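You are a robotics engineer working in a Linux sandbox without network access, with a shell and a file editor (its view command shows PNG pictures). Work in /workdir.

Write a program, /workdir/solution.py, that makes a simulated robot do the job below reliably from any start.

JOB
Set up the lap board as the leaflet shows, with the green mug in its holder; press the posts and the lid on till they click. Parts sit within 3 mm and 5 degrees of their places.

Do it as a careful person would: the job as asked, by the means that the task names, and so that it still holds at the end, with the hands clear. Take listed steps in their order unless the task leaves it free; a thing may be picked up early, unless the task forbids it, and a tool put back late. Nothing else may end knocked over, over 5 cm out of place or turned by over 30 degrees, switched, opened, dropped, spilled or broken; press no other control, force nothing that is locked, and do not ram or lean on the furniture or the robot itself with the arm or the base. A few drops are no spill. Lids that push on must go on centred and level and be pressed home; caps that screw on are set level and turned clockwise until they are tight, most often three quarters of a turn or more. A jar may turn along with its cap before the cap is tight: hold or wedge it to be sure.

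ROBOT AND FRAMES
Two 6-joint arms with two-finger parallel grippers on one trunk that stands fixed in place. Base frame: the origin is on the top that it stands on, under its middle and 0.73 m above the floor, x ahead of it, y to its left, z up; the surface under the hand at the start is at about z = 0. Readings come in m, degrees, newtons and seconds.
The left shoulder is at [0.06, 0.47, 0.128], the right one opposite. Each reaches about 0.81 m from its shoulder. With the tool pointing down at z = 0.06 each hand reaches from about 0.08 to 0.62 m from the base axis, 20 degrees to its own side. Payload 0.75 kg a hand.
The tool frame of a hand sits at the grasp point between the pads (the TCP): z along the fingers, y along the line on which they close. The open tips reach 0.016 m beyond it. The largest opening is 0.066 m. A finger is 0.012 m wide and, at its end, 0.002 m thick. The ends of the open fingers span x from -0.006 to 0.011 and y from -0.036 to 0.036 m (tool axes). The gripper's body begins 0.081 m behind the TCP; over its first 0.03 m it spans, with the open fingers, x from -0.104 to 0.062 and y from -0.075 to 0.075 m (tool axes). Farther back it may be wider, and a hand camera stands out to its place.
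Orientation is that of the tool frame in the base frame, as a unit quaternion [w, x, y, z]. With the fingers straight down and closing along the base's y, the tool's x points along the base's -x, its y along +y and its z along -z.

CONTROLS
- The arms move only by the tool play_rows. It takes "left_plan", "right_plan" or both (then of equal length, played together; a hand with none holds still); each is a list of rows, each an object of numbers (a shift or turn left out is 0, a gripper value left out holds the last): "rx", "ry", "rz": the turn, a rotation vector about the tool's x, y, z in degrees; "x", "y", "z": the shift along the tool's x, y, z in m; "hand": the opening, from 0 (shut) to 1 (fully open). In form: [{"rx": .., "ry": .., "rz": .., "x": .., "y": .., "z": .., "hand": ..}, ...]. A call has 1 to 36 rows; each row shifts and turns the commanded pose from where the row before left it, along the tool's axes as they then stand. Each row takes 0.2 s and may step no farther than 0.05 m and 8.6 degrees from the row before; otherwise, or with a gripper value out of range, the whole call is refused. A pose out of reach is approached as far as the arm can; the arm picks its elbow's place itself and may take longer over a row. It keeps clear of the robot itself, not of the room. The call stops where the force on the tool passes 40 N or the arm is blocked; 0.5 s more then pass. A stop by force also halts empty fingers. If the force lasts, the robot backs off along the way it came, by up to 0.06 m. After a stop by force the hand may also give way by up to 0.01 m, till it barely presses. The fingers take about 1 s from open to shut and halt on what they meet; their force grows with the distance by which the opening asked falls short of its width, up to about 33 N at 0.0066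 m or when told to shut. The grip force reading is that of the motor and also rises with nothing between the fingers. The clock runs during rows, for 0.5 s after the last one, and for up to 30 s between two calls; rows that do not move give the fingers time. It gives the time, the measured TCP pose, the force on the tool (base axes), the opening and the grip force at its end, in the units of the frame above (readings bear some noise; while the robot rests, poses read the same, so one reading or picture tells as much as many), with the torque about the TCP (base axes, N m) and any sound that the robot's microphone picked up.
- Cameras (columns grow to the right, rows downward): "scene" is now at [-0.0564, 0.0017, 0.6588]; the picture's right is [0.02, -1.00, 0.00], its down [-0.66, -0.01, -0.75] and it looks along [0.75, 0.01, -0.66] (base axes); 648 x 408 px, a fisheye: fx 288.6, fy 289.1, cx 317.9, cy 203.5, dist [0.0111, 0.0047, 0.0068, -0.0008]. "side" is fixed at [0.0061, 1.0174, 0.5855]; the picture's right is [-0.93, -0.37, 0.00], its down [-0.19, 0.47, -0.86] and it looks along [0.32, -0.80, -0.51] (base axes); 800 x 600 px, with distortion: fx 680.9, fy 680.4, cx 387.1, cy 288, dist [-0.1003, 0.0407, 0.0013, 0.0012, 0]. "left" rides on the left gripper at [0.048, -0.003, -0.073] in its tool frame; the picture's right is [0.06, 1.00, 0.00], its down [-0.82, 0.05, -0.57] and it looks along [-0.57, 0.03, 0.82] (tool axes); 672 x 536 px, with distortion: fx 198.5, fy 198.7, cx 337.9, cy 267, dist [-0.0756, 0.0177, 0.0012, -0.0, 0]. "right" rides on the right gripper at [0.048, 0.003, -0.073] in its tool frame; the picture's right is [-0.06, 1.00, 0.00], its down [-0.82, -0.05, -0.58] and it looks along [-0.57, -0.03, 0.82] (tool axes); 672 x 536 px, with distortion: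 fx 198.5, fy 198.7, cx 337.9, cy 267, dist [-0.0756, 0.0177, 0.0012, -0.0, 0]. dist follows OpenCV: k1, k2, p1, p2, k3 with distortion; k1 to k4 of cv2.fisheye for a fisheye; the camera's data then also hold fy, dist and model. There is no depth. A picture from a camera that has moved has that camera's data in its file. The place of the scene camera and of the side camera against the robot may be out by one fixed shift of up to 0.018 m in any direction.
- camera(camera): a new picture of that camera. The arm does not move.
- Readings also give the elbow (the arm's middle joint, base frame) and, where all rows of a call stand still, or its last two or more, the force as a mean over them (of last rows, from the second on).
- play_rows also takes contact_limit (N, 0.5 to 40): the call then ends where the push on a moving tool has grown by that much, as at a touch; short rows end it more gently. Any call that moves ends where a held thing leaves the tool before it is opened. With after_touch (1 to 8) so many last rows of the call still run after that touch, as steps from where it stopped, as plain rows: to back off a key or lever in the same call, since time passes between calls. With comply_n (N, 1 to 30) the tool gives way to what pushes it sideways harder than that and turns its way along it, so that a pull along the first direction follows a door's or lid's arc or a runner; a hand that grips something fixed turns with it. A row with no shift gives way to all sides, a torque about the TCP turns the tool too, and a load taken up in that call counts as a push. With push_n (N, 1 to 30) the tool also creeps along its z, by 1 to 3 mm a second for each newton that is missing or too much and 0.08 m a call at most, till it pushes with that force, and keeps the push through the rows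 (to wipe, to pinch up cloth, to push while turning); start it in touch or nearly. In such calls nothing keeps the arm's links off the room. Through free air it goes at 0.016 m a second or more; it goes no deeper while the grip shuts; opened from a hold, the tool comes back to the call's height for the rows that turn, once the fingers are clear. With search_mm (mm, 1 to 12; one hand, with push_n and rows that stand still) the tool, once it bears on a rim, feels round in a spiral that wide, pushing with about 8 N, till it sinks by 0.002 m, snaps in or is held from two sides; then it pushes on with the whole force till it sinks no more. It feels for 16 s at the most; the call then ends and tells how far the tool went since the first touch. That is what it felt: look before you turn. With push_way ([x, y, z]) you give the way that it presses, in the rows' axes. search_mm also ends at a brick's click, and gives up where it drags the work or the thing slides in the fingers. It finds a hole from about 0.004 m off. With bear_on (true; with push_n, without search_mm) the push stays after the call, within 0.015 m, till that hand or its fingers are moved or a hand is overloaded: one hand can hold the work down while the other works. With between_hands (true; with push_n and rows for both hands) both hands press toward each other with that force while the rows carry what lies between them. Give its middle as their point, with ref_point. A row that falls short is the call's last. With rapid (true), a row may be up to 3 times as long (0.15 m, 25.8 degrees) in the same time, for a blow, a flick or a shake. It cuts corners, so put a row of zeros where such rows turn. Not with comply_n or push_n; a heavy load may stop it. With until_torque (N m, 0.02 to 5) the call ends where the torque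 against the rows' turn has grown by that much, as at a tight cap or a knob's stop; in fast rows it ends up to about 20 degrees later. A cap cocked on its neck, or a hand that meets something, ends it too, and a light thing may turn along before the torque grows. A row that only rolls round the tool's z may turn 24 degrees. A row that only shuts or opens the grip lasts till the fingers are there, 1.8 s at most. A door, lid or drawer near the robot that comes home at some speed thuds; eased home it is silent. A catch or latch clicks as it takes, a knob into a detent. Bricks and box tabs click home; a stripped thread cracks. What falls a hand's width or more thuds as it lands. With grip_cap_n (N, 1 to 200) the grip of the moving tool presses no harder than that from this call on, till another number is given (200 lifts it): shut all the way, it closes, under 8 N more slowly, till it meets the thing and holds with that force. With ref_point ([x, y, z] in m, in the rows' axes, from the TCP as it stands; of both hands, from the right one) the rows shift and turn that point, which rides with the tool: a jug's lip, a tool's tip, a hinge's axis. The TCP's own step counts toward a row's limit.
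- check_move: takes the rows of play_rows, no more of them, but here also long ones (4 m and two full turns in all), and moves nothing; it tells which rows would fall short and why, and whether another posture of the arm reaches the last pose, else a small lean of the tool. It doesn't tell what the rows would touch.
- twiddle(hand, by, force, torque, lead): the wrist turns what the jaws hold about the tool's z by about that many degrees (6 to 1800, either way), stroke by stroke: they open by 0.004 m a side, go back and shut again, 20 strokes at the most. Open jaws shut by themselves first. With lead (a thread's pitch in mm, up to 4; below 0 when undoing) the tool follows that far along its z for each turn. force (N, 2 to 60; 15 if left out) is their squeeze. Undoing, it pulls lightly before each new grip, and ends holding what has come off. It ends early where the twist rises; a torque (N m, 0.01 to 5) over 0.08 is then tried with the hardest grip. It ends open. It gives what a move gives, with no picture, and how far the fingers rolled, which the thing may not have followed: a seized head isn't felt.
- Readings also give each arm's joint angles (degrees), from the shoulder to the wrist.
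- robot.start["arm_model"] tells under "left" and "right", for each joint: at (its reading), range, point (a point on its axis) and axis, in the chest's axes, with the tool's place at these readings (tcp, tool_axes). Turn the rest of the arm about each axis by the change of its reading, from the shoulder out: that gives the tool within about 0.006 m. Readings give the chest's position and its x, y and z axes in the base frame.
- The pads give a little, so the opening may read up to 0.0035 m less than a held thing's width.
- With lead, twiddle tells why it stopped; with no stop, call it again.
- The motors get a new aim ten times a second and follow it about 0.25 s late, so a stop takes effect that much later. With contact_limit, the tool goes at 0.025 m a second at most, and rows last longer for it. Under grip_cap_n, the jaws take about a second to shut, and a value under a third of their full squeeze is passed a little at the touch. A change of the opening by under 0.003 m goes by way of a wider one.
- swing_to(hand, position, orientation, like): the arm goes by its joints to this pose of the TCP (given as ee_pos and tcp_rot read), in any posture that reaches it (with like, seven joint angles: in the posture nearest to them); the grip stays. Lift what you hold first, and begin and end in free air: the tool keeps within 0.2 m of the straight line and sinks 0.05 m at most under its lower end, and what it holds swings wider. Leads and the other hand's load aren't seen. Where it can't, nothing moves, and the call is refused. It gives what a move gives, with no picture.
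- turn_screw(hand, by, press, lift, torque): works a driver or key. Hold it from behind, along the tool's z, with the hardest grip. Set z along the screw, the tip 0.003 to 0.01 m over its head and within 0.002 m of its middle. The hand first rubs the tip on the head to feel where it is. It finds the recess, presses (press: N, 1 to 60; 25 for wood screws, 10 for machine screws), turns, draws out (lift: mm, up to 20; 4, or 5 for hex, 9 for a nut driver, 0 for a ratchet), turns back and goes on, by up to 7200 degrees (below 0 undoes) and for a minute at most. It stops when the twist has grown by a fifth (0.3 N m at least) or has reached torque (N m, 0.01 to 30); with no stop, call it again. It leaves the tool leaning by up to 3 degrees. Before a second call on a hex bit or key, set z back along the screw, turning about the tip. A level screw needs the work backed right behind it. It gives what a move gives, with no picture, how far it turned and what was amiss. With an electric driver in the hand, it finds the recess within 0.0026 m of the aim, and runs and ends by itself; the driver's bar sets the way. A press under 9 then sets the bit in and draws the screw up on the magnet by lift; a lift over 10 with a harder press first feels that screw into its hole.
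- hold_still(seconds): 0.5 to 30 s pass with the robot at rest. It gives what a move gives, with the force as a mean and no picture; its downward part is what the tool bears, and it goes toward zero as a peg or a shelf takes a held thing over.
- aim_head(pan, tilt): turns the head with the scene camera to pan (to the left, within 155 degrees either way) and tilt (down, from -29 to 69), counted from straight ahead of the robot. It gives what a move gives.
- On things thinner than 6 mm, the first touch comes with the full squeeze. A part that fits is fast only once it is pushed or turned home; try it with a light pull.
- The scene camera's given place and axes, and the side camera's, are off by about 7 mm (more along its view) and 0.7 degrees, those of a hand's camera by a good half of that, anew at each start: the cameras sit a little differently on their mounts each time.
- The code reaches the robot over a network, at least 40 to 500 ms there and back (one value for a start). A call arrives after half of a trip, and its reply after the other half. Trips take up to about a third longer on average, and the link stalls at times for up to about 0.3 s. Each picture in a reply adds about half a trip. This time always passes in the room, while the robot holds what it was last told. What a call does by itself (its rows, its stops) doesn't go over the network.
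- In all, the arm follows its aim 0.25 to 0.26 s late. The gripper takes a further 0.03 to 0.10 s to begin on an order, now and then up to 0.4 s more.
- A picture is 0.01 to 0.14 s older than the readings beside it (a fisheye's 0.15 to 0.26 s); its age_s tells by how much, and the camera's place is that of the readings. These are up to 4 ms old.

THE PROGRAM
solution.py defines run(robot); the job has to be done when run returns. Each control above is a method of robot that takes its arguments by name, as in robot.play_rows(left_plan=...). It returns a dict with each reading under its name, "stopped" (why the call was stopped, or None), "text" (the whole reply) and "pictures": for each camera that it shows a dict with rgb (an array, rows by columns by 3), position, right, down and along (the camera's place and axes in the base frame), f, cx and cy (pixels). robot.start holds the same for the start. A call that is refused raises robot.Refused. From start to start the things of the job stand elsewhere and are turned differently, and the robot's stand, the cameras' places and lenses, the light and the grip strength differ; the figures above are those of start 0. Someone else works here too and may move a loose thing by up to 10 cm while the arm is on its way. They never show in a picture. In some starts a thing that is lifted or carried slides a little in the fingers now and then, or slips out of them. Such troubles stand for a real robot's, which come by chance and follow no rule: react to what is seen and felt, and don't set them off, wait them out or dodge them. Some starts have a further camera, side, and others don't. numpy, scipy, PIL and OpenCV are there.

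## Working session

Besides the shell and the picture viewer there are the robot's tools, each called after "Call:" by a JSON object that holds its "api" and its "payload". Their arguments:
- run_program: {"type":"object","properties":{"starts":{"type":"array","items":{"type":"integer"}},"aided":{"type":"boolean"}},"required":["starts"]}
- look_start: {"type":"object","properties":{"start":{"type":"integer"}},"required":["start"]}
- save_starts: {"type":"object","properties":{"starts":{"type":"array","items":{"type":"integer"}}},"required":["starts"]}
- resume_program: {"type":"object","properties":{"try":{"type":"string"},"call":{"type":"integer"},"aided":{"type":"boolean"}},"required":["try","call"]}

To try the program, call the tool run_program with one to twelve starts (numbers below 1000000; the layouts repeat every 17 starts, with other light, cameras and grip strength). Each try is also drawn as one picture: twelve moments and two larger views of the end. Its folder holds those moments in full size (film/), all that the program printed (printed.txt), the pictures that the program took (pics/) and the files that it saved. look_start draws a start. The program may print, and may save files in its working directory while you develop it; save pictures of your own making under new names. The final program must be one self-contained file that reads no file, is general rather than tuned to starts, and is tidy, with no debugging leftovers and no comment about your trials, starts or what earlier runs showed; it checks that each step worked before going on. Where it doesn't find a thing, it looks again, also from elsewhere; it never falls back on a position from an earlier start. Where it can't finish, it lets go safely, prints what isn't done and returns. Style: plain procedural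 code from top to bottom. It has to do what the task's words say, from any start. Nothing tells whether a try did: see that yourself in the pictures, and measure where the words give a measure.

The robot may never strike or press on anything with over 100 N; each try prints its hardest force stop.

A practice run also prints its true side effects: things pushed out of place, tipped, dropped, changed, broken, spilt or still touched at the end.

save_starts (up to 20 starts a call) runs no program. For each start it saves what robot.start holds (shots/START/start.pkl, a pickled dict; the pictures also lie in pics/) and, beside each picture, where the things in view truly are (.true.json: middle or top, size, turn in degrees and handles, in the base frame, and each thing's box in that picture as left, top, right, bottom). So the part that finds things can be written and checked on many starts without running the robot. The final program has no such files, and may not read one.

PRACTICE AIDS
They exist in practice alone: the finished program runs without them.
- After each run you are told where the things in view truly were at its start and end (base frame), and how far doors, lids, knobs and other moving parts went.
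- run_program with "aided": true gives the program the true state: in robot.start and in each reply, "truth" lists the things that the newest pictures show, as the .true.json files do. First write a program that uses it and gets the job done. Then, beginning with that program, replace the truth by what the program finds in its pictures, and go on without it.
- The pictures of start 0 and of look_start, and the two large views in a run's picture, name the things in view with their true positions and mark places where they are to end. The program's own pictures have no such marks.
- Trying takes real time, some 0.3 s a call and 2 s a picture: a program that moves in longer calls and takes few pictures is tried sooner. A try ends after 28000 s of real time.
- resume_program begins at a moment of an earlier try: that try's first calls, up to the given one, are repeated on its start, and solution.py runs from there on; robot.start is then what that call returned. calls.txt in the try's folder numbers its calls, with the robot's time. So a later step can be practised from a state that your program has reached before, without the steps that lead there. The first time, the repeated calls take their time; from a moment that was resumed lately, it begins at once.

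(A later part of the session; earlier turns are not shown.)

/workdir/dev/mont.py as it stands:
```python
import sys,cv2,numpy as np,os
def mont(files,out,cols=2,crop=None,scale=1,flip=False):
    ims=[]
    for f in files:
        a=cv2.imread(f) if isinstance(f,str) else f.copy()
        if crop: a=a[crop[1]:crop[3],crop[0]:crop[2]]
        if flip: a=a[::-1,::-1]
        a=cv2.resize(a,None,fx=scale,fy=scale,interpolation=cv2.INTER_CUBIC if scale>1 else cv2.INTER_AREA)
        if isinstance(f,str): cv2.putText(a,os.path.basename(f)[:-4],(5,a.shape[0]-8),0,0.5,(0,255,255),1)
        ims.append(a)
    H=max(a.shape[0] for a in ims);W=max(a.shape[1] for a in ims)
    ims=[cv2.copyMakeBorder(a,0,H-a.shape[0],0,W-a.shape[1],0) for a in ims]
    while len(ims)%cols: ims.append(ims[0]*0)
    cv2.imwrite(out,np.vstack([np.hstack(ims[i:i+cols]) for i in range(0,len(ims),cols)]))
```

```bash
cd /workdir && cat src/c_arm.py src/d_vision.py
```

```text
# ---------------------------------------------------------------- the arms' geometry

SIDES = dict(left=1, right=-1)
LOWEST = np.array([-170, -98, 26, -165, 12, -170])
HIGHEST = np.array([170, 66, 172, 165, 122, 170])
UPPER_ARM, FOREARM, HAND = np.hypot(60, 300), 300, 199.7
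PINCH = np.array([3.4, 0, 11])

# Balls (x, y, z, radius) that cover a finger, the rest of the hand, the forearm and the upper arm.
FINGER_BALLS = np.array([(0, 1, 14, 2), (7, 1, 14, 2), (-2, 3.5, 5, 3.5), (8, 3.5, 5, 3.5), (-4, 6.5, -5, 5),
                         (8, 6.5, -5, 5), (-6, 9.5, -17, 8), (9, 9.5, -17, 8), (-7, 18, -36, 15), (7, 18, -36, 15),
                         (3, 29, -42, 18), (2, 24, -64, 23)])
HAND_BALLS = np.array([(x, y, -96, 22) for x in (-15, 15) for y in (-60, -30, 0, 30, 60)]
                      + [(53, 0, -81, 16), (-86, 0, -122, 32), (-45, 0, -132, 22), (0, 0, -135, 35),
                         (0, 0, -168, 38), (0, 0, -200, 38)])
FOREARM_BALLS = np.array([(0, 0, z, 25 if 90 < z < 170 else 45) for z in range(0, 290, 35)])
UPPER_BALLS = np.array([(0, 0, z, 48 if z < 50 or z > 250 else 30) for z in range(300, -1, -50)])

# The arms' bases and the head's pole, as rounded boxes.
FIXTURES = np.array([(60, y, 0, 0, r, 0, top) for y in (470, -470) for r, top in ((108, 12), (74, 85), (62, 170))]
                    + [(-70, y, 50, 35, 10, 0, 70) for y in (470, -470)]
                    + [(x, 0, 0, 0, r, 0, top) for x, r, top in ((0, 52, 75), (-15, 42, 180), (-65, 60, 560))], float)
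WALL = 730


def shoulder(arm):
    return np.array([60, 470 * SIDES[arm.name], 128])


def links(arm, q):
    """The poses of the upper arm, the forearm and the tool at joint angles q."""
    q = np.moveaxis(np.asarray(q, float), -1, 0)
    upper = pose(*shoulder(arm), rz=q[0]) @ pose(ry=q[1])
    fore = upper @ pose(60, 0, 300, ry=q[2])
    return upper, fore, fore @ pose(z=FOREARM, rz=q[3]) @ pose(ry=q[4]) @ pose(z=HAND, rz=q[5])


def joints(arm):
    return arm.reading + arm.offsets


def tool(arm, q=None):
    return links(arm, joints(arm) if q is None else q)[2]


def solve_joints(arm, T):
    """The joint angles for tool poses T; a pose out of reach gives a straight elbow."""
    x, y, z = np.moveaxis(T[..., :3, 3] - HAND * T[..., :3, 2] - shoulder(arm), -1, 0)
    far = np.clip(np.sqrt(x * x + y * y + z * z), 10, UPPER_ARM + FOREARM - 0.01)
    bend = np.arccos((far ** 2 - UPPER_ARM ** 2 - FOREARM ** 2) / (2 * UPPER_ARM * FOREARM))
    rise = np.arccos((far ** 2 + UPPER_ARM ** 2 - FOREARM ** 2) / (2 * far * UPPER_ARM))
    crook = np.arctan2(60, 300)
    q = np.degrees([np.arctan2(y, x), np.arctan2(np.hypot(x, y), z) - rise - crook, bend + crook])
    M = inv(pose(rz=q[0]) @ pose(ry=q[1] + q[2])) @ T
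    wrist = np.degrees([np.arctan2(M[..., 1, 2], M[..., 0, 2]), np.arccos(np.clip(M[..., 2, 2], -1, 1)),
                        np.arctan2(M[..., 2, 1], -M[..., 2, 0])])
    return np.stack([*q, *wrist], -1)


def leeway(arm, q):
    """How far the joints stay inside their ranges."""
    return np.minimum(q - arm.offsets - LOWEST, HIGHEST - q + arm.offsets).min(-1)


def jacobian(arm, q, point):
    """How a point of the tool shifts, and how the tool turns, for a degree of each joint."""
    T, moved = tool(arm, q), tool(arm, q + 0.01 * np.eye(6))
    turns = Rotation.from_matrix(moved[:, :3, :3] @ T[:3, :3].T).as_rotvec(degrees=True)
    return np.c_[apply(moved, point)[:, 0] - apply(T, point), turns].T / 0.01


def arm_balls(arm, q, opening):
    """The middles and radii of the balls that cover an arm, the fingers' first."""
    finger = FINGER_BALLS + [0, opening / 2, 0, 0]
    groups = np.vstack([finger, finger * [1, -1, 1, 1], HAND_BALLS]), FOREARM_BALLS, UPPER_BALLS
    middles = [apply(T, balls[:, :3]) for T, balls in zip(links(arm, q)[::-1], groups)]
    return np.concatenate(middles, -2), np.vstack(groups)[:, 3]


# ---------------------------------------------------------------- pictures

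TABLE = np.stack(np.meshgrid(np.arange(-50., 710, 4), np.arange(-640., 641, 4), 0.), -1).reshape(-1, 3)


def project(view, points):
    """The pixels of points that are given in the camera's frame."""
    lens, k = view.lens, view.lens['dist']
    x, y, z = np.moveaxis(points, -1, 0)
    if lens['model'] == 'fisheye':
        r = np.hypot(x, y) + 1e-9
        t = np.arctan2(r, z)
        scale = t * np.polyval([k[3], k[2], k[1], k[0], 1], t * t) / r
        u, v = x * scale, y * scale
    else:
        x, y = x / np.maximum(z, 0.1), y / np.maximum(z, 0.1)
        r2 = np.minimum(x * x + y * y, 9)
        scale = np.polyval([k[4], k[1], k[0], 1], r2) + 2 * (k[2] * y + k[3] * x) * (r2 < 9)
        u, v = x * scale + k[3] * r2, y * scale + k[2] * r2
    return np.stack([u * lens['f'] + lens['cx'], v * lens['fy'] + lens['cy']], -1)


def in_picture(view, pixels):
    return ((pixels > 6) & (pixels < np.array(view.image.shape[1::-1]) - 7)).all(-1)


def nearest(view, pixels):
    """Rows and columns for indexing a picture."""
    whole = np.clip(pixels + 0.5, 0, np.array(view.image.shape[1::-1]) - 1).astype(int)
    return whole[..., 1], whole[..., 0]


def paint(view, mask, points):
    """Marks the pixels that the hull of some points in the room covers."""
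    points = apply(inv(view.T), points)
    pixels = project(view, points[unit(points)[:, 2] > 0.25])
    if len(pixels) > 2:
        cv2.fillConvexPoly(mask, cv2.convexHull(np.round(pixels).astype(np.int32)), 1)


def make_view(picture, T, balls, fingers_seen):
    """Balances a picture, rates each pixel for each colour and masks the robot."""
    image = picture['rgb'].astype(np.float32)
    greys = image[::4, ::4].reshape(-1, 3)
    greys = np.vstack([greys[(greys.min(1) > 60) & (greys.max(1) < 245)], PALETTE[:1]])
    cast = unit(PALETTE[0])
    for tolerance in (0.14, 0.07, 0.04):
        off = norm(unit(greys) - cast, axis=1)
        chosen = greys[off <= max(tolerance, off.min())]
        cast = unit(np.median(unit(chosen), 0))
    image *= unit(PALETTE[0]) / cast * 130 / np.clip(np.percentile(chosen.mean(1), 35), 95, 170)
    hue, saturation, value = cv2.split(cv2.cvtColor(image, cv2.COLOR_RGB2HSV))
    like = np.ones((len(RGB),) + hue.shape, np.float32)
    like[COLOUR.black] = ramp(value, 85, 50)
    like[COLOUR.white] = ramp(value, 90, 200) * ramp(saturation, 0.33, 0.15)
    for name, (middle, tolerance, least, most) in HUES.items():
        like[getattr(COLOUR, name)] = (ramp(abs((hue - middle + 180) % 360 - 180), 1.6 * tolerance, tolerance)
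                                       * ramp(saturation, least - 0.06, least + 0.06)
                                       * ramp(saturation, most + 0.08, most) * ramp(value, 25, 45))
    view = Record(lens=picture, T=T, image=image, like=like, fingers=fingers_seen,
                  robot=np.zeros(hue.shape, np.uint8))
    globe = unit(np.array(list(np.ndindex(3, 3, 3))) - 1.)
    for middle, radius in zip(*balls):
        paint(view, view.robot, middle + globe * (radius + 12))
    for x, y, a, b, radius, foot, top in FIXTURES[:-1]:
        paint(view, view.robot, swept('', [(radius, foot), (radius, top)], (x, y), (a, b), 16)[1].reshape(-1, 3))
    return view


def facing(shape, T):
    """A mesh in the camera's frame: corners, faces, their normals, and planes (below 0: facing the camera)."""
    corners = apply(T, shape.corners)
    quads = corners[shape.faces]
    normals = np.cross(quads[:, 2] - quads[:, 0], quads[:, 3] - quads[:, 1])
    return corners, quads, normals, dot(normals, quads.mean(1))


def cast_rays(rays, bodies):
    """How far each ray goes, the colour that it meets, and on which of the bodies."""
    depth, colour, owner = np.full(len(rays), 9000.), np.zeros(len(rays), int), np.full(len(rays), -1)
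    for body, (shape, T) in enumerate(bodies):
        ways = unit(apply(T, shape.corners))
        middle = unit(ways.mean(0))
        cone = (ways @ middle).min()
        near = np.flatnonzero(rays @ middle >= (cone if cone > 0.1 else -1))
        if not len(near):
            continue
        _, quads, normals, planes = facing(shape, T)
        front = np.flatnonzero(planes < -1e-6)
        sides = np.cross(quads[front], np.roll(quads[front], -1, 1))
        i, j = np.nonzero((rays[near] @ sides[:, 1].T <= 0) & (rays[near] @ sides[:, 3].T <= 0))
        inside = (dot(rays[near[i], None], sides[j, ::2]) <= 1e-9).all(1)
        i, j = near[i[inside]], front[j[inside]]
        far = planes[j] / np.minimum(dot(rays[i], normals[j]), -1e-9)
        np.minimum.at(depth, i, far)
        first = far <= depth[i]
        colour[i[first]], owner[i[first]] = shape.colours[j[first]], body
    return depth, colour, owner


def outline(view, bodies):
    """Points on the first body's visible outline: where on the body, which way is out, and the colours in and out."""
    shape, T = bodies[0]
    focal = view.lens['f']
    corners, quads, _, planes = facing(shape, T)
    shown = ((planes < -1e-6) & (shape.colours != COLOUR.unseen))[shape.edges[:, 2:]]
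    edges = np.vstack([shape.edges[shown[:, 0] & ~shown[:, 1]][:, :3],
                       shape.edges[shown[:, 1] & ~shown[:, 0]][:, [0, 1, 3]]])
    lengths = norm(unit(corners[edges[:, 0]]) - unit(corners[edges[:, 1]]), axis=1) * focal
    ends = np.cumsum(lengths)
    marks = np.arange(0.5, lengths.sum(), np.clip(lengths.sum() / 200, 1.5, 4))
    which = np.searchsorted(ends, marks)
    a, b = corners[edges[which, 0]], corners[edges[which, 1]]
    share = (ends[which] - marks) / lengths[which]
    weight_a, weight_b = share * norm(b, axis=1), (1 - share) * norm(a, axis=1)
    points = (a * weight_a[:, None] + b * weight_b[:, None]) / (weight_a + weight_b)[:, None]
    out = unit(np.cross(a, b))
    out *= -np.sign(dot(out, quads[edges[which, 2]].mean(1)))[:, None]
    pixels = project(view, points)
    rays = np.vstack([unit(points) + out * step / focal for step in (-0.7, 1.2, 3)])
    depth, colour, owner = (found.reshape(3, -1) for found in cast_rays(rays, bodies))
    own = shape.colours[edges[which, 2]]
    ways = unit(project(view, points + 0.1 * unit(b - a)) - pixels)[:, ::-1] * [1, -1]
    ways *= np.sign(dot(ways, project(view, points + 0.1 * out) - pixels))[:, None]
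    seen = (in_picture(view, pixels) & (points[:, 2] > 10) & (view.robot[nearest(view, pixels)] == 0)
            & (owner[0] == 0) & (colour[0] == own) & (colour[1] != own) & (colour[2] == colour[1])
            & (depth[1:] > norm(points, axis=1) - 4).all(0))
    return apply(inv(T), points)[seen], ways[seen], own[seen], colour[1, seen]


def find_edges(view, pixels, ways, inner, outer, reach):
    """How far out from each pixel the picture has an edge between the two colours, and how much that counts."""
    steps = np.arange(-reach - 3, reach + 3.1, 0.5)
    lines = pixels[:, None] + steps[:, None] * ways[:, None]
    aside = ways[:, None, ::-1] * [1, -1]
    colours = sum(cv2.remap(view.image, (lines + k * aside).astype(np.float32), None, cv2.INTER_LINEAR,
                            borderMode=cv2.BORDER_REPLICATE) for k in (-1, 0, 1)) / 3
    by_light = (inner <= COLOUR.black) | (outer == COLOUR.black)
    contrast = unit(np.where(by_light[:, None], PALETTE[inner] - PALETTE[outer],
                             unit(PALETTE[inner]) - unit(PALETTE[outer])))
    level = dot(colours, contrast[:, None])
    fall = np.where(by_light[:, None], (level[:, 4:-6] - level[:, 6:-4]) / 2, level[:, 3:-7] - level[:, 7:-3])
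    fall = np.where((inner == COLOUR.steel)[:, None], abs(fall) * 0.7, fall)
    like = view.like[(inner[:, None],) + nearest(view, lines)]
    fitting = ramp(np.maximum(like[:, :-10], like[:, 3:-7]), 0, 0.4) * (1 - 0.7 * like[:, 10:] * ~by_light[:, None])
    score = (fall * fitting)[:, 1:-1] * (fall[:, 1:-1] >= fall[:, :-2]) * (fall[:, 1:-1] > fall[:, 2:])
    steps, each = steps[6:-6], np.arange(len(pixels))
    best = np.argmax(np.sqrt(np.maximum(score, 0)) * np.exp(-0.5 * (steps / reach) ** 2), 1)
    near = colours[each[:, None], best[:, None] + np.arange(1, 12)]
    change = dot(near[:, :-2] - near[:, 2:], unit(near[:, 2] - near[:, 8])[:, None])
    peak = change.max(1)
    change = np.maximum(change - 0.45 * peak[:, None], 0)
    shift = steps[best] + change @ np.arange(-2, 2.1, 0.5) / (change.sum(1) + 1e-9)
    return shift, (score[each, best] > 3.2) * np.clip(peak / 45, 0.3, 1) * np.where(inner == COLOUR.steel, 0.1, 1)


def fit_outline(view, shape, T, others, about, spread, reach):
    """Moves a mesh from pose T until its outline lies on the picture's edges. spread tells how far it may
    shift and turn in the frame about, and reach how many pixels off the edges may lie at first."""
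    to_camera = inv(view.T)
    others = [(other, to_camera @ at) for other, at in others]
    before, after = to_camera @ about, inv(about) @ T
    prior = np.diag(1 / np.r_[spread, 0.2] ** 2)
    fit = Record(T=T, share=0, count=0, firmness=prior)
    x = np.zeros(7)
    for reach in [r for r in (60, 45, 32, 24, 18, 13, 10, 7, 5, 4, 3, 2, 2) if r <= reach]:
        points, ways, inner, outer = outline(view, [(shape, before @ pose(*x[:6]) @ after)] + others)
        if len(points) < 12:
            return Record(T=T, share=0, count=0, firmness=prior)
        nudged = x[:6] + 0.01 * np.vstack([np.zeros(6), np.eye(6)])
        pixels = project(view, apply(before @ pose(*nudged.T) @ after, points))
        shift, weight = find_edges(view, pixels[0], ways, inner, outer, reach)
        slopes = np.c_[dot(pixels[1:] - pixels[0], ways).T / 0.01, np.ones(len(points))]
        miss = shift - x[6]
        for _ in range(6):
            trust = weight / (1 + (miss / (reach / 4)) ** 2) / (0.4 + reach / 5) ** 2
            firmness = slopes.T @ (slopes * trust[:, None]) + prior
            step = np.linalg.solve(firmness, slopes.T @ (trust * (shift - x[6])) - prior @ x)
            miss = shift - x[6] - slopes @ step
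        x += step
        met = (weight > 0) & (abs(miss) < 1.2)
        fit = Record(T=about @ pose(*x[:6]) @ after, share=met.mean(), count=met.sum(), firmness=firmness)
        fit.shown = pixels[0], weight, miss  #dbg
    return fit


def stances(kind, fallen):
    """The ways in which a thing can rest on a level surface at the origin."""
    if fallen:
        tips = [(tip, yaw) for tip in kind.lying for yaw in range(0, 360 if tip < 180 else 1, 10)]
    else:
        tips = [(0, yaw) for yaw in range(0, kind.period or 1, 10)]
    turned = [pose(rz=yaw) @ pose(ry=tip) for tip, yaw in tips]
    return [pose(z=-apply(T, kind.shape.corners)[:, 2].min() * fallen) @ T for T in turned]


def sightings(view, kind, poses, spots, taken):
    """Puts each of the poses on each of the spots, and gives those, best first, that have most of the
    thing's colour inside its outline and least around it. Pixels that are taken count for neither."""
    like = view.like[kind.colour] * (taken == 0)
    compass = unit(np.array([(np.cos(a), np.sin(a)) for a in np.radians(range(0, 360, 30))]))
    scores, found = [], []
    for T in poses:
        marks = apply(T, kind.marks)
        pixels = project(view, apply(inv(view.T), spots + [0, 0, marks[0, 2]]))
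        chosen = spots[in_picture(view, pixels) & (like[nearest(view, pixels)] > 0.45)]
        chosen = chosen[np.random.default_rng(0).permutation(len(chosen))[:30000 // len(poses)]] - marks[0] * [1, 1, 0]
        pixels = project(view, apply(inv(view.T), chosen[:, None] + marks))
        hull = np.take_along_axis(pixels, (pixels @ compass.T).argmax(1)[..., None], 1) + 4 * compass
        around = np.hstack([hull + share * (np.roll(hull, 1, 1) - hull) for share in (0, 0.33, 0.67)])
        lengths = np.tile(norm(np.roll(hull, 1, 1) - hull, axis=-1), 3)
        pixels += 1.2 * unit(pixels.mean(1, keepdims=True) - pixels)
        scores.append(like[nearest(view, pixels)].mean(1) - dot(like[nearest(view, around)], lengths) / lengths.sum(1))
        found.append(np.tile(T, (len(chosen), 1, 1)))
        found[-1][:, :3, 3] += chosen
    scores, found = np.concatenate(scores), np.concatenate(found)
    places = apply(found, kind.marks[:4])
    best = []
    while len(best) < 8 and len(scores) and scores.max() > 0.12:
        best.append(found[scores.argmax()])
        scores[norm(places - places[scores.argmax()], axis=-1).max(1) < 0.25 * norm(np.ptp(kind.marks, axis=0))] = 0
    return best
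```

```bash
cd /workdir && cat src/e_plan.py && cat dev/dbg.py && cat tmp/t14.py && cat tmp/t13.py
```

```text
# ---------------------------------------------------------------- planning

def grips(height, tilts, radius=0, lean=0, bearings=(0,), along=0):
    """Tool poses in a part's frame that pinch it across its middle or, with a radius, across its wall."""
    return np.array([pose(rz=bearing) @ pose(along, radius, height, rx=-lean) @ pose(rz=flip) @ pose(ry=180 - tilt)
                     @ pose(*-PINCH) for bearing in bearings for flip in (0, 180)[:2 if radius or along else 1]
                     for tilt in range(-tilts, tilts + 1, 5)])


# How each part is handled: its grips and their width, the opening to come with, what it is set on and how
# high, how far it goes in, and how hard it is pushed home (N).
PARTS = dict(
    pad=Record(grips=grips(10, 30), width=58, opening=66, base='board', seat=TOP, depth=5, push=4),
    post=Record(grips=grips(38, 60), width=20, opening=44, base='board', seat=TOP, depth=10, push=28),
    ring=Record(grips=grips(8, 35, 42.6, bearings=(35, 60, 85)), width=9, opening=30, base='board', seat=75,
                depth=22, push=5),
    mug=Record(grips=grips(112, 45, 39, 4), width=3, opening=24, base='board', seat=29, depth=64, push=5),
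    lid=Record(grips=grips(20, 40), width=24, opening=46, base='mug', seat=118, depth=8, push=28),
    straw=Record(grips=grips(172, 80), width=8, opening=34, base='lid', seat=-114, depth=145, push=1),
    cup=Record(grips=grips(26, 55), width=39, opening=60, base='board', seat=TOP, depth=9, push=3),
    bowl=Record(grips=grips(33, 35, 51.5, 15), width=3, opening=24, base='board', seat=TOP, depth=8, push=4),
    spoon=Record(grips=grips(15, 30, along=15), width=26, opening=46, base='board', seat=TOP, depth=8, push=4))

PARKED = np.array([0, -30, 90, 0, 108, 0.])


def box_gaps(points, boxes):
    """How far points lie outside the nearest of some rounded boxes."""
    gaps = np.inf
    for x, y, a, b, radius, foot, top in boxes:
        aside = np.hypot(np.maximum(abs(points[..., 0] - x) - a, 0), np.maximum(abs(points[..., 1] - y) - b, 0)) - radius
        over = np.maximum(points[..., 2] - top, foot - points[..., 2])
        gaps = np.minimum(gaps, np.hypot(np.maximum(aside, 0), np.maximum(over, 0))
                          + np.minimum(np.maximum(aside, over), 0))
    return gaps


def room(w, middles, radii, but):
    """The least gap between some balls and everything but one thing. Fingertips need less above a level top."""
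    ease = np.where(radii < 4, 5, 1)
    gaps = np.minimum(box_gaps(middles, FIXTURES), WALL - middles[..., 0]) - radii
    gaps = np.minimum(gaps, (middles[..., 2] - radii) * ease)
    for thing in w.things:
        if thing is not but:
            gap = box_gaps(apply(inv(thing.T), middles), thing.kind.bulk) - radii
            gaps = np.minimum(gaps, gap * ease if thing.name == 'board' else gap)
    return gaps.min(-1)


def clearance(w, arm, q, opening, but=None, load=None):
    """The least gap around the arm at joint angles q, with the points of its load in the tool's frame."""
    middles, radii = arm_balls(arm, q, opening)
    middles, radii = middles[..., :-3, :], radii[:-3]
    if load is not None:
        middles = np.concatenate([middles, apply(tool(arm, q), load)], -2)
        radii = np.r_[radii, np.full(len(load), 4)]
    return room(w, middles, radii, but)


def effort(w, arm, poses, rise, opening, but):
    """How awkward it is to come down by rise on each of some tool poses; infinite where it can't be done."""
    q = np.stack([solve_joints(arm, pose(z=z) @ poses) for z in np.linspace(0, rise, 3)], -2)
    spare = leeway(arm, q).min(-1)
    able = (spare > 0) & (np.ptp(q, axis=-2).max(-1) < 70) & (abs(q[..., 0, 0]) < 125)
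    able &= norm(apply(poses, [0, 0, -HAND])[..., 0, :2] - shoulder(arm)[:2], axis=-1) > 105
    cost = np.full(able.shape, np.inf)
    if able.any():
        gap = clearance(w, arm, q[able], opening, but).min(-1)
        cost[able] = np.where(gap > 2, (18 / np.maximum(gap, 2)) ** 2 + 6 / (spare[able] + 1.5)
                              + (q[able][:, 0, 3] / 70) ** 2 + (q[able][:, 0, 5] / 200) ** 2
                              + (angle(poses[able][:, :3, 2], [0, 0, -1]) / 25) ** 2, np.inf)
    return cost


def symmetries(thing):
    return pose(rz=np.arange(0, 360, thing.kind.period or 10))


def pick_rise(thing):
    return 70 if thing.name in ('post', 'straw') else 50


def plan_move(w, arm, thing, start, goal):
    """The cost of moving a part with this arm, and the tool's pose on the part for it."""
    part = PARTS[thing.name]
    held = symmetries(thing)[:, None] @ part.grips
    placing = effort(w, arm, goal @ held, part.depth + 20, part.width + 12, thing).min(0)
    held, placing = held[:, placing < np.inf], placing[placing < np.inf]
    if not len(placing):
        return np.inf, None
    cost = effort(w, arm, start @ held, pick_rise(thing), part.opening, thing) + placing
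    cost += (abs(start @ held)[..., 2, 1] - abs(held[..., 2, 1]) > 0.15) * 50 + (held[..., 2, 0] > 0.05)
    return cost.min(), held[np.unravel_index(cost.argmin(), cost.shape)]


def raised(arm, q, rise):
    """Joint angles with the tool that much higher, drawn in and tipped as far as the arm needs."""
    T = pose(z=rise) @ tool(arm, q)
    wrist = apply(T, [0, 0, -HAND])[0] - shoulder(arm)
    most = np.sqrt(max(595 ** 2 - wrist[2] ** 2, 200 ** 2))
    T[:2, 3] -= unit(wrist[:2]) * (norm(wrist[:2]) - np.clip(norm(wrist[:2]), 140, most))
    return np.clip(solve_joints(arm, T), LOWEST + arm.offsets, HIGHEST + arm.offsets)


def between(arm, a, b, step):
    """Joint angles from a (left out) to b, with the tool moving by about step or less from one to the next."""
    way = tool(arm, np.linspace(a, b, 9))
    length = max(norm(np.diff(apply(way, [[0, 0, 0], [330, 0, 0], [0, 330, 0]]), axis=0), axis=-1).max() * 8,
                 abs(b - a).max() * 5)
    return np.linspace(a, b, int(length / step) + 2)[1:]


def plan_path(w, arm, goal):
    """The corners of a clear way to the joint angles goal."""
    start = joints(arm)
    load = apply(arm.hold, arm.held.kind.skin) if arm.held else None
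    ends = []
    for q in (start, goal):
        ends += [q] + [raised(arm, q, rise) for rise in (35, 70, 120, 190)] + [np.r_[q[0], PARKED[1:5], q[5]]]
    ends = np.array(ends)
    allowed = min(8, clearance(w, arm, ends[[0, 6]], arm.opening, arm.held, load).min() - 2)
    costs = np.zeros((12, 12))
    for i, j in zip(*np.triu_indices(12, 1)):
        if i < 6 <= j or i in (0, 6):
            way = between(arm, ends[i], ends[j], 25)
            gaps = clearance(w, arm, way, arm.opening, arm.held, load)
            costs[i, j] = 6 + len(way) + (np.maximum(35 - gaps, 0) ** 2).sum() / 30 if gaps.min() > allowed else np.inf
    total = costs[0, :6, None] + costs[:6, 6:] + costs[6, 6:]
    if total.min() == np.inf:
        raise Trouble('there is no clear way for the %s arm' % arm.name)
    i, j = np.unravel_index(total.argmin(), total.shape)
    return [ends[k] for k in dict.fromkeys([i, 6 + j, 6]) if k]


import json, pickle, sys, time
KIND={'lap board':'board','holder ring':'ring','grip pad':'pad','trial mug':'mug','long straw':'straw','scoop bowl':'bowl','pill cup':'cup','thick-handled spoon':'spoon','holder post':'post','mug lid':'lid','straw block':'block','leaflet':'leaflet'}
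def true_pose(t):
    k=KIND[t['name']];c=np.array(t['centre'])*1000
    T=pose(c[0],c[1],t['foot_top_z'][0]*1000,rz=t['yaw'])
    if k=='ring': T=T@pose(y=-10.6)
    if k=='spoon': T=T@pose(x=-44)
    if k=='leaflet': T=T@pose(rz=90)@pose(x=-96)
    return k,T
def draw_fits(view,fits,scale=2):
    im=cv2.resize(np.ascontiguousarray(view.lens['rgb'][...,::-1]),None,fx=scale,fy=scale,interpolation=cv2.INTER_CUBIC)
    for f in fits:
        if not hasattr(f,'shown'): continue
        for u,w,m in zip(*f.shown):
            cv2.circle(im,tuple(np.round(((u+.5)*scale-.5)*16).astype(int).tolist()),16,(0,0,255) if w==0 else (0,255,0) if abs(m)<.6 else (255,0,0) if m>0 else (255,0,255),-1,cv2.LINE_AA,4)
    return im
import sys,pickle; sys.path.insert(0,'dev')
for f in 'a_base b_things c_arm d_vision e_plan'.split(): exec(open(f'src/{f}.py').read())
exec(open('dev/dbg.py').read())
for st in range(17):
    TR={}
    for cam in ('scene','left','right'):
        for t in json.load(open(f'shots/{st}/pics/000_{cam}.true.json'))['things']:
            if t['name'] in KIND: TR[tuple(t['centre'])]=true_pose(t)
    w=Record(things=[Record(name=k,kind=KINDS[k],T=T) for k,T in TR.values()]);arms=[Record(name=h,offsets=np.zeros(6)) for h in SIDES]
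    B=[t for t in w.things if t.name=='board'][0].T;out=[];t0=time.time()
    for name,at,z in [('pad',HOLDER,18)]+[('post',np.add(HOLDER,l),18) for l in sorted(LUGS,key=lambda l:-norm(apply(B,[*np.add(HOLDER,l),0])-shoulder(arms[0])))]+[('ring',HOLDER,75),('mug',HOLDER,29),('lid',HOLDER,147),('straw',HOLDER,33),('cup',CUP_RIM,18),('bowl',BOWL_RIM,18),('spoon',SLOT,18)]:
        goal=B@pose(*at,z)
        R=[(*plan_move(w,a,t,t.T,goal),a,t) for t in w.things if t.name==name and not hasattr(t,'done') for a in arms]
        if not R: out.append(name+'?');continue
        c,g,a,t=min(R,key=lambda r:r[0]);t.T=goal;t.done=1
        out.append('%s:%s'%(name,'XXXXX' if c==np.inf else '%s%+d(%.0f)'%(a.name[0],-np.sign(g[2,0])*angle(g[:3,2],[0,0,-1]).round(),c)))
    print(st,apply(B,[*HOLDER,0])[0,:2].round(),' '.join(out),'%.0fs'%(time.time()-t0))
import sys,pickle; sys.path.insert(0,'dev')
for f in 'a_base b_things c_arm d_vision'.split(): exec(open(f'src/{f}.py').read())
exec(open('dev/dbg.py').read())
from mont import mont
np.set_printoptions(suppress=True,linewidth=200,precision=1)
ims=[]
for st in map(int,sys.argv[1:]):
    s=pickle.load(open(f'shots/{st}/start.pkl','rb'));pic=s['pictures']['scene']
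    TR=[true_pose(t) for t in json.load(open(f'shots/{st}/pics/000_scene.true.json'))['things'] if t['name'] in KIND]
    C=np.eye(4);C[:3,:3]=Rotation.from_matrix(np.array([pic['right'],pic['down'],pic['along']]).T).as_matrix();C[:3,3]=np.array(pic['position'])*1000
    B=[arm_balls(Record(name=h),np.array(s[h+'_joint angles'])[[0,1,3,4,5,6]]*[-SIDES[h],1,1,-SIDES[h],1,-SIDES[h]],66) for h in SIDES]
    view=make_view(pic,C,[np.concatenate(a) for a in zip(*B)],[]);fits=[];print('\n',st,end=' ')
    for name,k in KINDS.items():
        t0=time.time();P=stances(k,False)
        if name=='leaflet': P=P[:3]+P[-2:]
        c=sightings(view,k,P,TABLE,view.robot);t1=time.time()
        F=[fit_outline(view,k.shape,T,[],pose(*T[:3,3]),[20,20,5,.5,.5,15],13 if name in('board','leaflet') else 5) for T in c]
        err=lambda T:min((norm(unpose(inv(t)@T)[:3])+(abs(unpose(inv(t)@T)[5]) if k.period==360 else 0) for n,t in TR if n==name),default=-1)
        print('%s %.2f/%.2f'%(name,max([f.share for f in F if err(f.T)<55],default=0),max([f.share for f in F if err(f.T)>=55],default=0)),end=' ')
        F.sort(key=lambda f:-f.share);fits+=F[:3 if name=='post' else 1]
    ims.append(draw_fits(view,fits))
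mont(ims[:9],'tmp/a.png',3,crop=(150,50,1150,750),scale=.65)
```

View /workdir/start0/pics/000_scene.png

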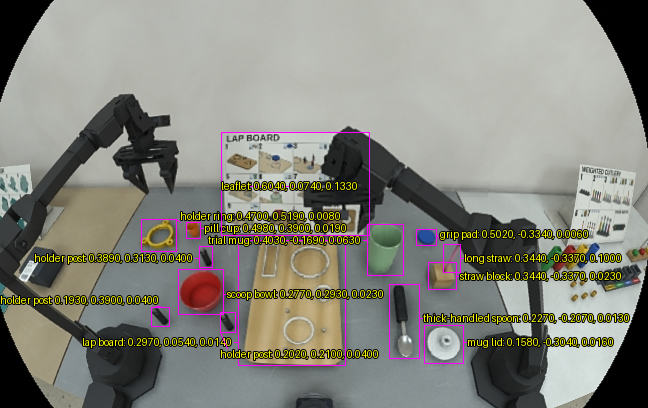

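View /workdir/start0/pics/000_side.png

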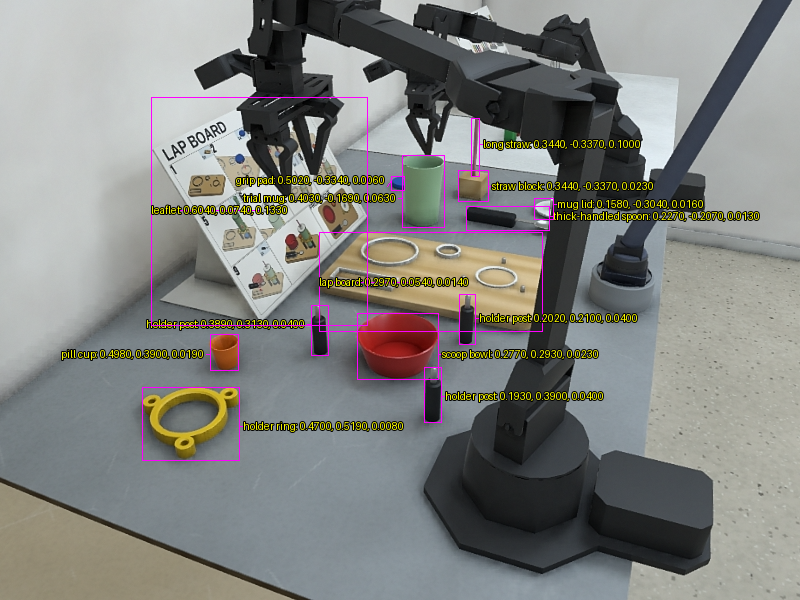

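```bash
cd /workdir && cat dev/xlib.py dev/e4.py dev/mont.py dev/plot.py; cat runs/006_start0/calls.txt | head -40; cat shots/0/pics/000_scene.true.json | head -c 5000
```

```text
import pickle, time
import numpy as np
import cv2
from scipy.spatial.transform import Rotation as Rot

LOG = []
def quat_R(q): return Rot.from_quat([q[1], q[2], q[3], q[0]]).as_matrix()
def R_quat(R):
    q = Rot.from_matrix(R).as_quat(); return [float(q[3]), float(q[0]), float(q[1]), float(q[2])]
def rv(v): return Rot.from_rotvec(np.radians(v)).as_matrix()
DOWN = np.diag([-1., 1., -1.])
def down(yaw, pitch=0): return rv([0, 0, yaw]) @ rv([0, -pitch, 0]) @ DOWN
def pose(r, h): return np.array(r[h + '_ee_pos']), quat_R(r[h + '_tcp_rot'])
def rows_between(p0, R0, p1, R1, step=0.03, turn=6):
    w = Rot.from_matrix(R0.T @ R1).as_rotvec()
    n = int(max(1, np.ceil(np.linalg.norm(p1 - p0) / step), np.ceil(np.degrees(np.linalg.norm(w)) / turn)))
    rows = []; R = R0
    for i in range(n):
        d = R.T @ (p1 - p0) / n; a = np.degrees(w) / n
        rows.append(dict(x=float(d[0]), y=float(d[1]), z=float(d[2]), rx=float(a[0]), ry=float(a[1]), rz=float(a[2])))
        R = R @ rv(a)
    return rows
CMD = {}
LAST = {}
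def init(robot):
    for h in ('left', 'right'): CMD[h] = pose(robot.start, h)
    LAST.update(robot.start)
def note(r, tag, h=None):
    LAST.update(r)
    LOG.append((tag, {k: v for k, v in r.items()}, dict(CMD)))
    if h:
        p, R = pose(r, h)
        print(tag, 't=%.1f' % r['t'], 'p', np.round(p, 4), 'err mm', np.round((p - CMD[h][0]) * 1000, 1), 'deg', np.round(np.degrees(Rot.from_matrix(R @ CMD[h][1].T).as_rotvec()), 2), 'F', r[h + '_ft_force'], 'open', r[h + '_opening'], r[h + '_grip_force'], 'stop', r['stopped'], list(r.get('pictures') or []))
def goto(robot, h, p, R, tag='go', hand=None, step=0.03, **kw):
    p = np.array(p, float)
    rows = rows_between(*CMD[h], p, R, step)
    if hand is not None: rows[0]['hand'] = hand
    CMD[h] = (p, R)
    for i in range(0, len(rows), 36):
        r = robot.play_rows(**{h + '_plan': rows[i:i + 36]}, **kw)
    note(r, tag, h)
    return r
def snap(robot, c, tag='snap'):
    r = robot.camera(camera=c)
    LOG.append((tag, dict(LAST, **r), dict(CMD)))
    return r
def save():
    pickle.dump(LOG, open('log.pkl', 'wb'))

def fk(model, q):
    R = np.array(model['tool_axes']).T; p = np.array(model['tcp'], float)
    for i in range(6, -1, -1):
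        a = np.array(model['axis'][i]); c = np.array(model['point'][i])
        Q = rv(a * (q[i] - model['at'][i]))
        p = c + Q @ (p - c); R = Q @ R
    return p + [0, 0, 0.128], R
SIDE = dict(left=1, right=-1)
def fk2(h, q):
    s = SIDE[h]
    R = rv([0, 0, -s * q[0]]) @ rv([0, q[1], 0])
    p = np.array([0.06, 0.47 * s, 0.128]) + R @ [0.06, 0, 0.3]
    R = R @ rv([0, q[3], 0]); p = p + R @ [0, 0, 0.3]
    R = R @ rv([0, 0, -s * q[4]]) @ rv([0, q[5], 0]) @ rv([0, 0, -s * q[6]])
    return p + R @ [0, 0, 0.1997], R
def ik(h, p, R):
    s = SIDE[h]
    w = np.array(p) - 0.1997 * R[:, 2] - [0.06, 0.47 * s, 0.128]
    a = np.degrees(np.arctan2(w[1], w[0])); d = np.linalg.norm(w); L = np.hypot(0.06, 0.3)
    if d > L + 0.3 - 0.004: return None
    e = np.degrees(np.arccos((d * d - L * L - 0.09) / (2 * L * 0.3)))
    u = np.degrees(np.arctan2(np.hypot(w[0], w[1]), w[2]) - np.arccos((d * d + L * L - 0.09) / (2 * d * L)))
    b = np.degrees(np.arctan2(0.06, 0.3))
    q2, q4 = u - b, e + b
    M = (rv([0, 0, a]) @ rv([0, q2 + q4, 0])).T @ R
    z1, y, z2 = Rot.from_matrix(M).as_euler('ZYZ', degrees=True)
    q = np.array([-s * a, q2, 0, q4, -s * z1, y, -s * z2])
    if not (-104 < q2 < 70 and 2 < q4 < 178 and y < 125 and abs(z1) < 174 and abs(z2) < 174): return None
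    return q
def radial(h, p): return np.degrees(np.arctan2(p[1] - 0.47 * SIDE[h], p[0] - 0.06))
def truth(r, name): return [t for t in r['truth'] if t['name'] == name]
def jac(h, q):
    p, R = fk2(h, q); J = []
    for i in (0, 1, 3, 4, 5, 6):
        d = np.zeros(7); d[i] = 0.01
        p2, R2 = fk2(h, q + d); J.append(np.r_[p2 - p, Rot.from_matrix(R2 @ R.T).as_rotvec()] / np.radians(0.01))
    return np.array(J).T

def view(robot, h, target, dist, yaw, pitch, tag, roll=0):
    R = down(yaw, pitch) @ rv([0, 0, roll])
    p = np.array(target) - R[:, 2] * dist
    if ik(h, p, R) is None:
        print('no ik', tag); return
    goto(robot, h, p, R, tag)
    snap(robot, h, tag)

def jgo(robot, h, qs, tag, **kw):
    rows = []
    for q in qs:
        p, R = fk2(h, q); rows += rows_between(*CMD[h], p, R); CMD[h] = (p, R)
    r = robot.play_rows(**{h + '_plan': rows}, **kw); note(r, tag + ' ' + h, h); return r

def run(robot):
    init(robot); s = robot.start
    h = 'right'
    c = lambda n: np.array(truth(s, n)[0]['centre'])
    if s['left_ee_pos'][0] == 0.3817:
        t = c('trial mug'); a = radial(h, t)
        view(robot, h, t + [0, 0, 0.06], 0.1, a, 10, 'mug')
        view(robot, h, t + [0.02, 0.02, 0.06], 0.04, a, 0, 'mug')
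        view(robot, h, t + [-0.01, 0.06, 0.06], 0.04, a, 20, 'mug')
        view(robot, h, t + [-0.02, 0.02, 0.06], 0.08, a+20, 45, 'mug')
        t = c('thick-handled spoon'); a = radial(h, t)
        view(robot, h, t+[0,0.03,0], 0.16, a, 0, 'spoon')
        view(robot, h, t+[0.03,0,0], 0.05, 90, 0, 'spoon')
        view(robot, h, t+[0.03,0,0], 0.05, 0, 0, 'spoon')
        view(robot, h, t+[0.0,0,0], 0.08, 60, 25, 'spoon')
        t = c('mug lid'); a = radial(h, t)
        view(robot, h, t, 0.06, a, 0, 'lid')
        view(robot, h, t + [0.04, 0.07, 0], 0.04, a, 0, 'lid')
        goto(robot, h, [0.22, -0.3, 0.26], down(a, 0))
        t = c('long straw'); a = radial(h, t)
        view(robot, h, t + [0, 0, 0.095], 0.05, a, 0, 'straw')
        view(robot, h, t + [0, 0, 0.08], 0.05, a, 35, 'straw')
        view(robot, h, t + [0, 0, 0.05], 0.05, a, 40, 'straw')
        view(robot, h, t + [0, 0, 0.14], 0.05, a, 20, 'straw')
        t = c('grip pad'); a = radial(h, t)
        view(robot, h, t + [0.05, 0, 0.2], 0.05, a, 20, 'pad')
        view(robot, h, t, 0.1, a, 0, 'pad')
        view(robot, h, t, 0.04, a, 0, 'pad')
        view(robot, h, t - [0.02, 0.04, 0], 0.035, a, 0, 'pad', 90)
        view(robot, h, t + [0.05, 0, 0.2], 0.05, a, 20, 'pad')
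        h = 'left'
        for yaw in (-20, -65, -110, -200+45):
            goto(robot, h, [0.3, 0.62, 0.2], down(yaw)); snap(robot, 'side', 'gripper')
        save(); return
    b = c('lap board')
    for t, pitch in ((b + [-0.01, -0.02, 0], 0), (b + [0.0, 0.05, 0], 30)):
        R = down(radial(h, t), pitch)
        p = t + [0, 0, 0.08]
        r = robot.swing_to(hand=h, position=p.tolist(), orientation=R_quat(R)); CMD[h] = (p, R); note(r, 'swing', h); print(r['text'][:200])
        goto(robot, h, p, R, hand=0)
        q0 = ik(h, t * [1, 1, 0] + [0, 0, 0.034], R)
        jgo(robot, h, [ik(h, t * [1, 1, 0] + [0, 0, 0.05], R)], 'near')
        K = np.array([43, 265, 227, 10.4, 37, 10.4]); J = jac(h, q0)
        for F in ((0, 0, 0), (0, 0, -5), (0, 0, -10), (0, 0, -15), (0, 0, -20), (0, 0, -25), (3, 0, -20), (6, 0, -20), (0, 0, -20), (-3, 0, -20), (-6, 0, -20), (0, 3, -20), (0, 6, -20), (0, 0, -20), (0, -3, -20), (0, -6, -20), (0, 0, -15), (0, 0, -10), (0, 0, -5), (0, 0, 0)):
            d = np.degrees(J[:3].T @ F / K)
            r = jgo(robot, h, [q0 + np.insert(d, 2, 0)] * 4, 'press')
            if r['stopped']: print(r['text'][:300]); break
        goto(robot, h, p, R)
        for i in range(10): jgo(robot, h, [ik(h, p, R)] * 3, 'still')
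        for j in (0, 1, 3, 4, 5):
            for k in list(range(1, 7)) + list(range(5, -7, -1)) + [0]:
                jgo(robot, h, [ik(h, p, R) + np.eye(7)[j] * k * 0.25] * 3, 'ramp%d' % j)
    save()
import sys,cv2,numpy as np,os
def mont(files,out,cols=2,crop=None,scale=1,flip=False):
    ims=[]
    for f in files:
        a=cv2.imread(f) if isinstance(f,str) else f.copy()
        if crop: a=a[crop[1]:crop[3],crop[0]:crop[2]]
        if flip: a=a[::-1,::-1]
        a=cv2.resize(a,None,fx=scale,fy=scale,interpolation=cv2.INTER_CUBIC if scale>1 else cv2.INTER_AREA)
        if isinstance(f,str): cv2.putText(a,os.path.basename(f)[:-4],(5,a.shape[0]-8),0,0.5,(0,255,255),1)
        ims.append(a)
    H=max(a.shape[0] for a in ims);W=max(a.shape[1] for a in ims)
    ims=[cv2.copyMakeBorder(a,0,H-a.shape[0],0,W-a.shape[1],0) for a in ims]
    while len(ims)%cols: ims.append(ims[0]*0)
    cv2.imwrite(out,np.vstack([np.hstack(ims[i:i+cols]) for i in range(0,len(ims),cols)]))
import numpy as np, cv2
COL=[(200,0,0),(0,140,0),(0,0,220),(0,160,220),(160,0,160),(0,0,0),(160,160,0)]
def scat(series,title='',xr=None,yr=None,W=330,H=260,line=False):
    im=np.full((H,W,3),255,np.uint8)
    X=np.concatenate([s[0] for s in series]);Y=np.concatenate([s[1] for s in series])
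    xr=xr or (X.min(),X.max()+1e-9); yr=yr or (Y.min(),Y.max()+1e-9)
    f=lambda x,y:(int(35+(x-xr[0])/(xr[1]-xr[0])*(W-45)),int(H-20-(y-yr[0])/(yr[1]-yr[0])*(H-40)))
    for k in np.linspace(0,1,5):
        x=xr[0]+k*(xr[1]-xr[0]);y=yr[0]+k*(yr[1]-yr[0])
        cv2.line(im,f(x,yr[0]),f(x,yr[1]),(220,)*3);cv2.line(im,f(xr[0],y),f(xr[1],y),(220,)*3)
        cv2.putText(im,'%.3g'%x,(f(x,0)[0]-15,H-5),0,0.35,(0,0,0));cv2.putText(im,'%.3g'%y,(0,f(0,y)[1]+4),0,0.35,(0,0,0))
    for i,s in enumerate(series):
        pts=[f(x,y) for x,y in zip(*s[:2])]
        for p in pts: cv2.circle(im,p,2,COL[i%7],-1)
        if line and pts: cv2.polylines(im,[np.array(pts)],False,COL[i%7])
    cv2.putText(im,title,(40,14),0,0.45,(0,0,0)); return im
def grid(ims,cols,out):
    while len(ims)%cols: ims.append(ims[0]*0+255)
    cv2.imwrite(out,np.vstack([np.hstack(ims[i:i+cols]) for i in range(0,len(ims),cols)]))
1 2.3 s play_rows
2 2.5 s camera
3 4.0 s play_rows
4 4.2 s camera
5 5.8 s play_rows
6 6.0 s camera
7 8.1 s play_rows
8 8.3 s camera
9 10.8 s play_rows
10 11.0 s camera
11 13.1 s play_rows
12 13.3 s camera
13 17.1 s play_rows
14 17.4 s camera
15 20.4 s play_rows
16 20.6 s camera
17 22.5 s play_rows
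18 22.7 s camera
19 24.2 s play_rows
20 24.4 s camera
21 26.9 s play_rows
22 28.8 s play_rows
23 29.0 s camera
24 31.3 s play_rows
25 31.5 s camera
26 32.8 s play_rows
27 33.0 s camera
28 34.6 s play_rows
29 34.9 s camera
30 37.1 s play_rows
31 37.3 s camera
32 39.4 s play_rows
33 39.6 s camera
34 41.1 s play_rows
35 41.3 s camera
36 45.1 s play_rows
37 45.4 s camera
38 49.4 s play_rows
39 49.7 s camera
40 52.5 s play_rows
{"time_s": 0.0, "things": [{"name": "lap board", "centre": [0.297, 0.054, 0.014], "size": [0.36, 0.22, 0.028], "yaw": -179.0, "tilt": 0, "foot_top_z": [0.0, 0.028], "box": [238, 240, 345, 365]}, {"name": "holder ring", "centre": [0.47, 0.519, 0.008], "size": [0.122, 0.115, 0.016], "yaw": 31.0, "tilt": 0, "foot_top_z": [0.0, 0.016], "box": [141, 219, 176, 251]}, {"name": "grip pad", "centre": [0.502, -0.334, 0.006], "size": [0.058, 0.058, 0.011], "yaw": -47.0, "tilt": 0, "foot_top_z": [0.0, 0.011], "box": [416, 229, 436, 245]}, {"name": "trial mug", "centre": [0.403, -0.169, 0.063], "size": [0.082, 0.081, 0.125], "yaw": 132.0, "tilt": 0, "foot_top_z": [0.0, 0.125], "box": [367, 224, 403, 275]}, {"name": "long straw", "centre": [0.344, -0.337, 0.1], "size": [0.008, 0.008, 0.19], "yaw": -92.0, "tilt": 0, "foot_top_z": [0.005, 0.195], "box": [443, 244, 460, 272]}, {"name": "scoop bowl", "centre": [0.277, 0.293, 0.023], "size": [0.112, 0.11, 0.046], "yaw": -2.0, "tilt": 0, "foot_top_z": [0.0, 0.046], "box": [178, 269, 223, 314]}, {"name": "pill cup", "centre": [0.498, 0.39, 0.019], "size": [0.04, 0.04, 0.038], "yaw": -41.0, "tilt": 0, "foot_top_z": [0.0, 0.038], "box": [186, 222, 200, 238]}, {"name": "thick-handled spoon", "centre": [0.227, -0.207, 0.013], "size": [0.189, 0.036, 0.025], "yaw": 178.0, "tilt": 0, "foot_top_z": [0.0, 0.025], "box": [389, 284,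 419, 358]}, {"name": "holder post", "centre": [0.193, 0.39, 0.04], "size": [0.02, 0.02, 0.079], "yaw": 113.0, "tilt": 0, "foot_top_z": [0.0, 0.079], "box": [151, 307, 169, 326]}, {"name": "holder post", "centre": [0.202, 0.21, 0.04], "size": [0.02, 0.02, 0.079], "yaw": 85.0, "tilt": 0, "foot_top_z": [0.0, 0.079], "box": [220, 312, 235, 332]}, {"name": "holder post", "centre": [0.389, 0.313, 0.04], "size": [0.02, 0.02, 0.079], "yaw": 128.0, "tilt": 0, "foot_top_z": [0.0, 0.079], "box": [199, 246, 212, 267]}, {"name": "mug lid", "centre": [0.158, -0.304, 0.016], "size": [0.085, 0.085, 0.031], "yaw": -70.0, "tilt": 0, "foot_top_z": [0.0, 0.031], "box": [424, 325, 463, 363]}, {"name": "leaflet", "centre": [0.604, 0.074, 0.133], "size": [0.42, 0.193, 0.265], "yaw": -90.0, "tilt": 0, "foot_top_z": [0.0, 0.265], "box": [221, 132, 369, 235]}, {"name": "straw block", "centre": [0.344, -0.337, 0.023], "size": [0.052, 0.052, 0.045], "yaw": -92.0, "tilt": 0, "foot_top_z": [0.0, 0.045], "box": [428, 262, 456, 289]}]}
```

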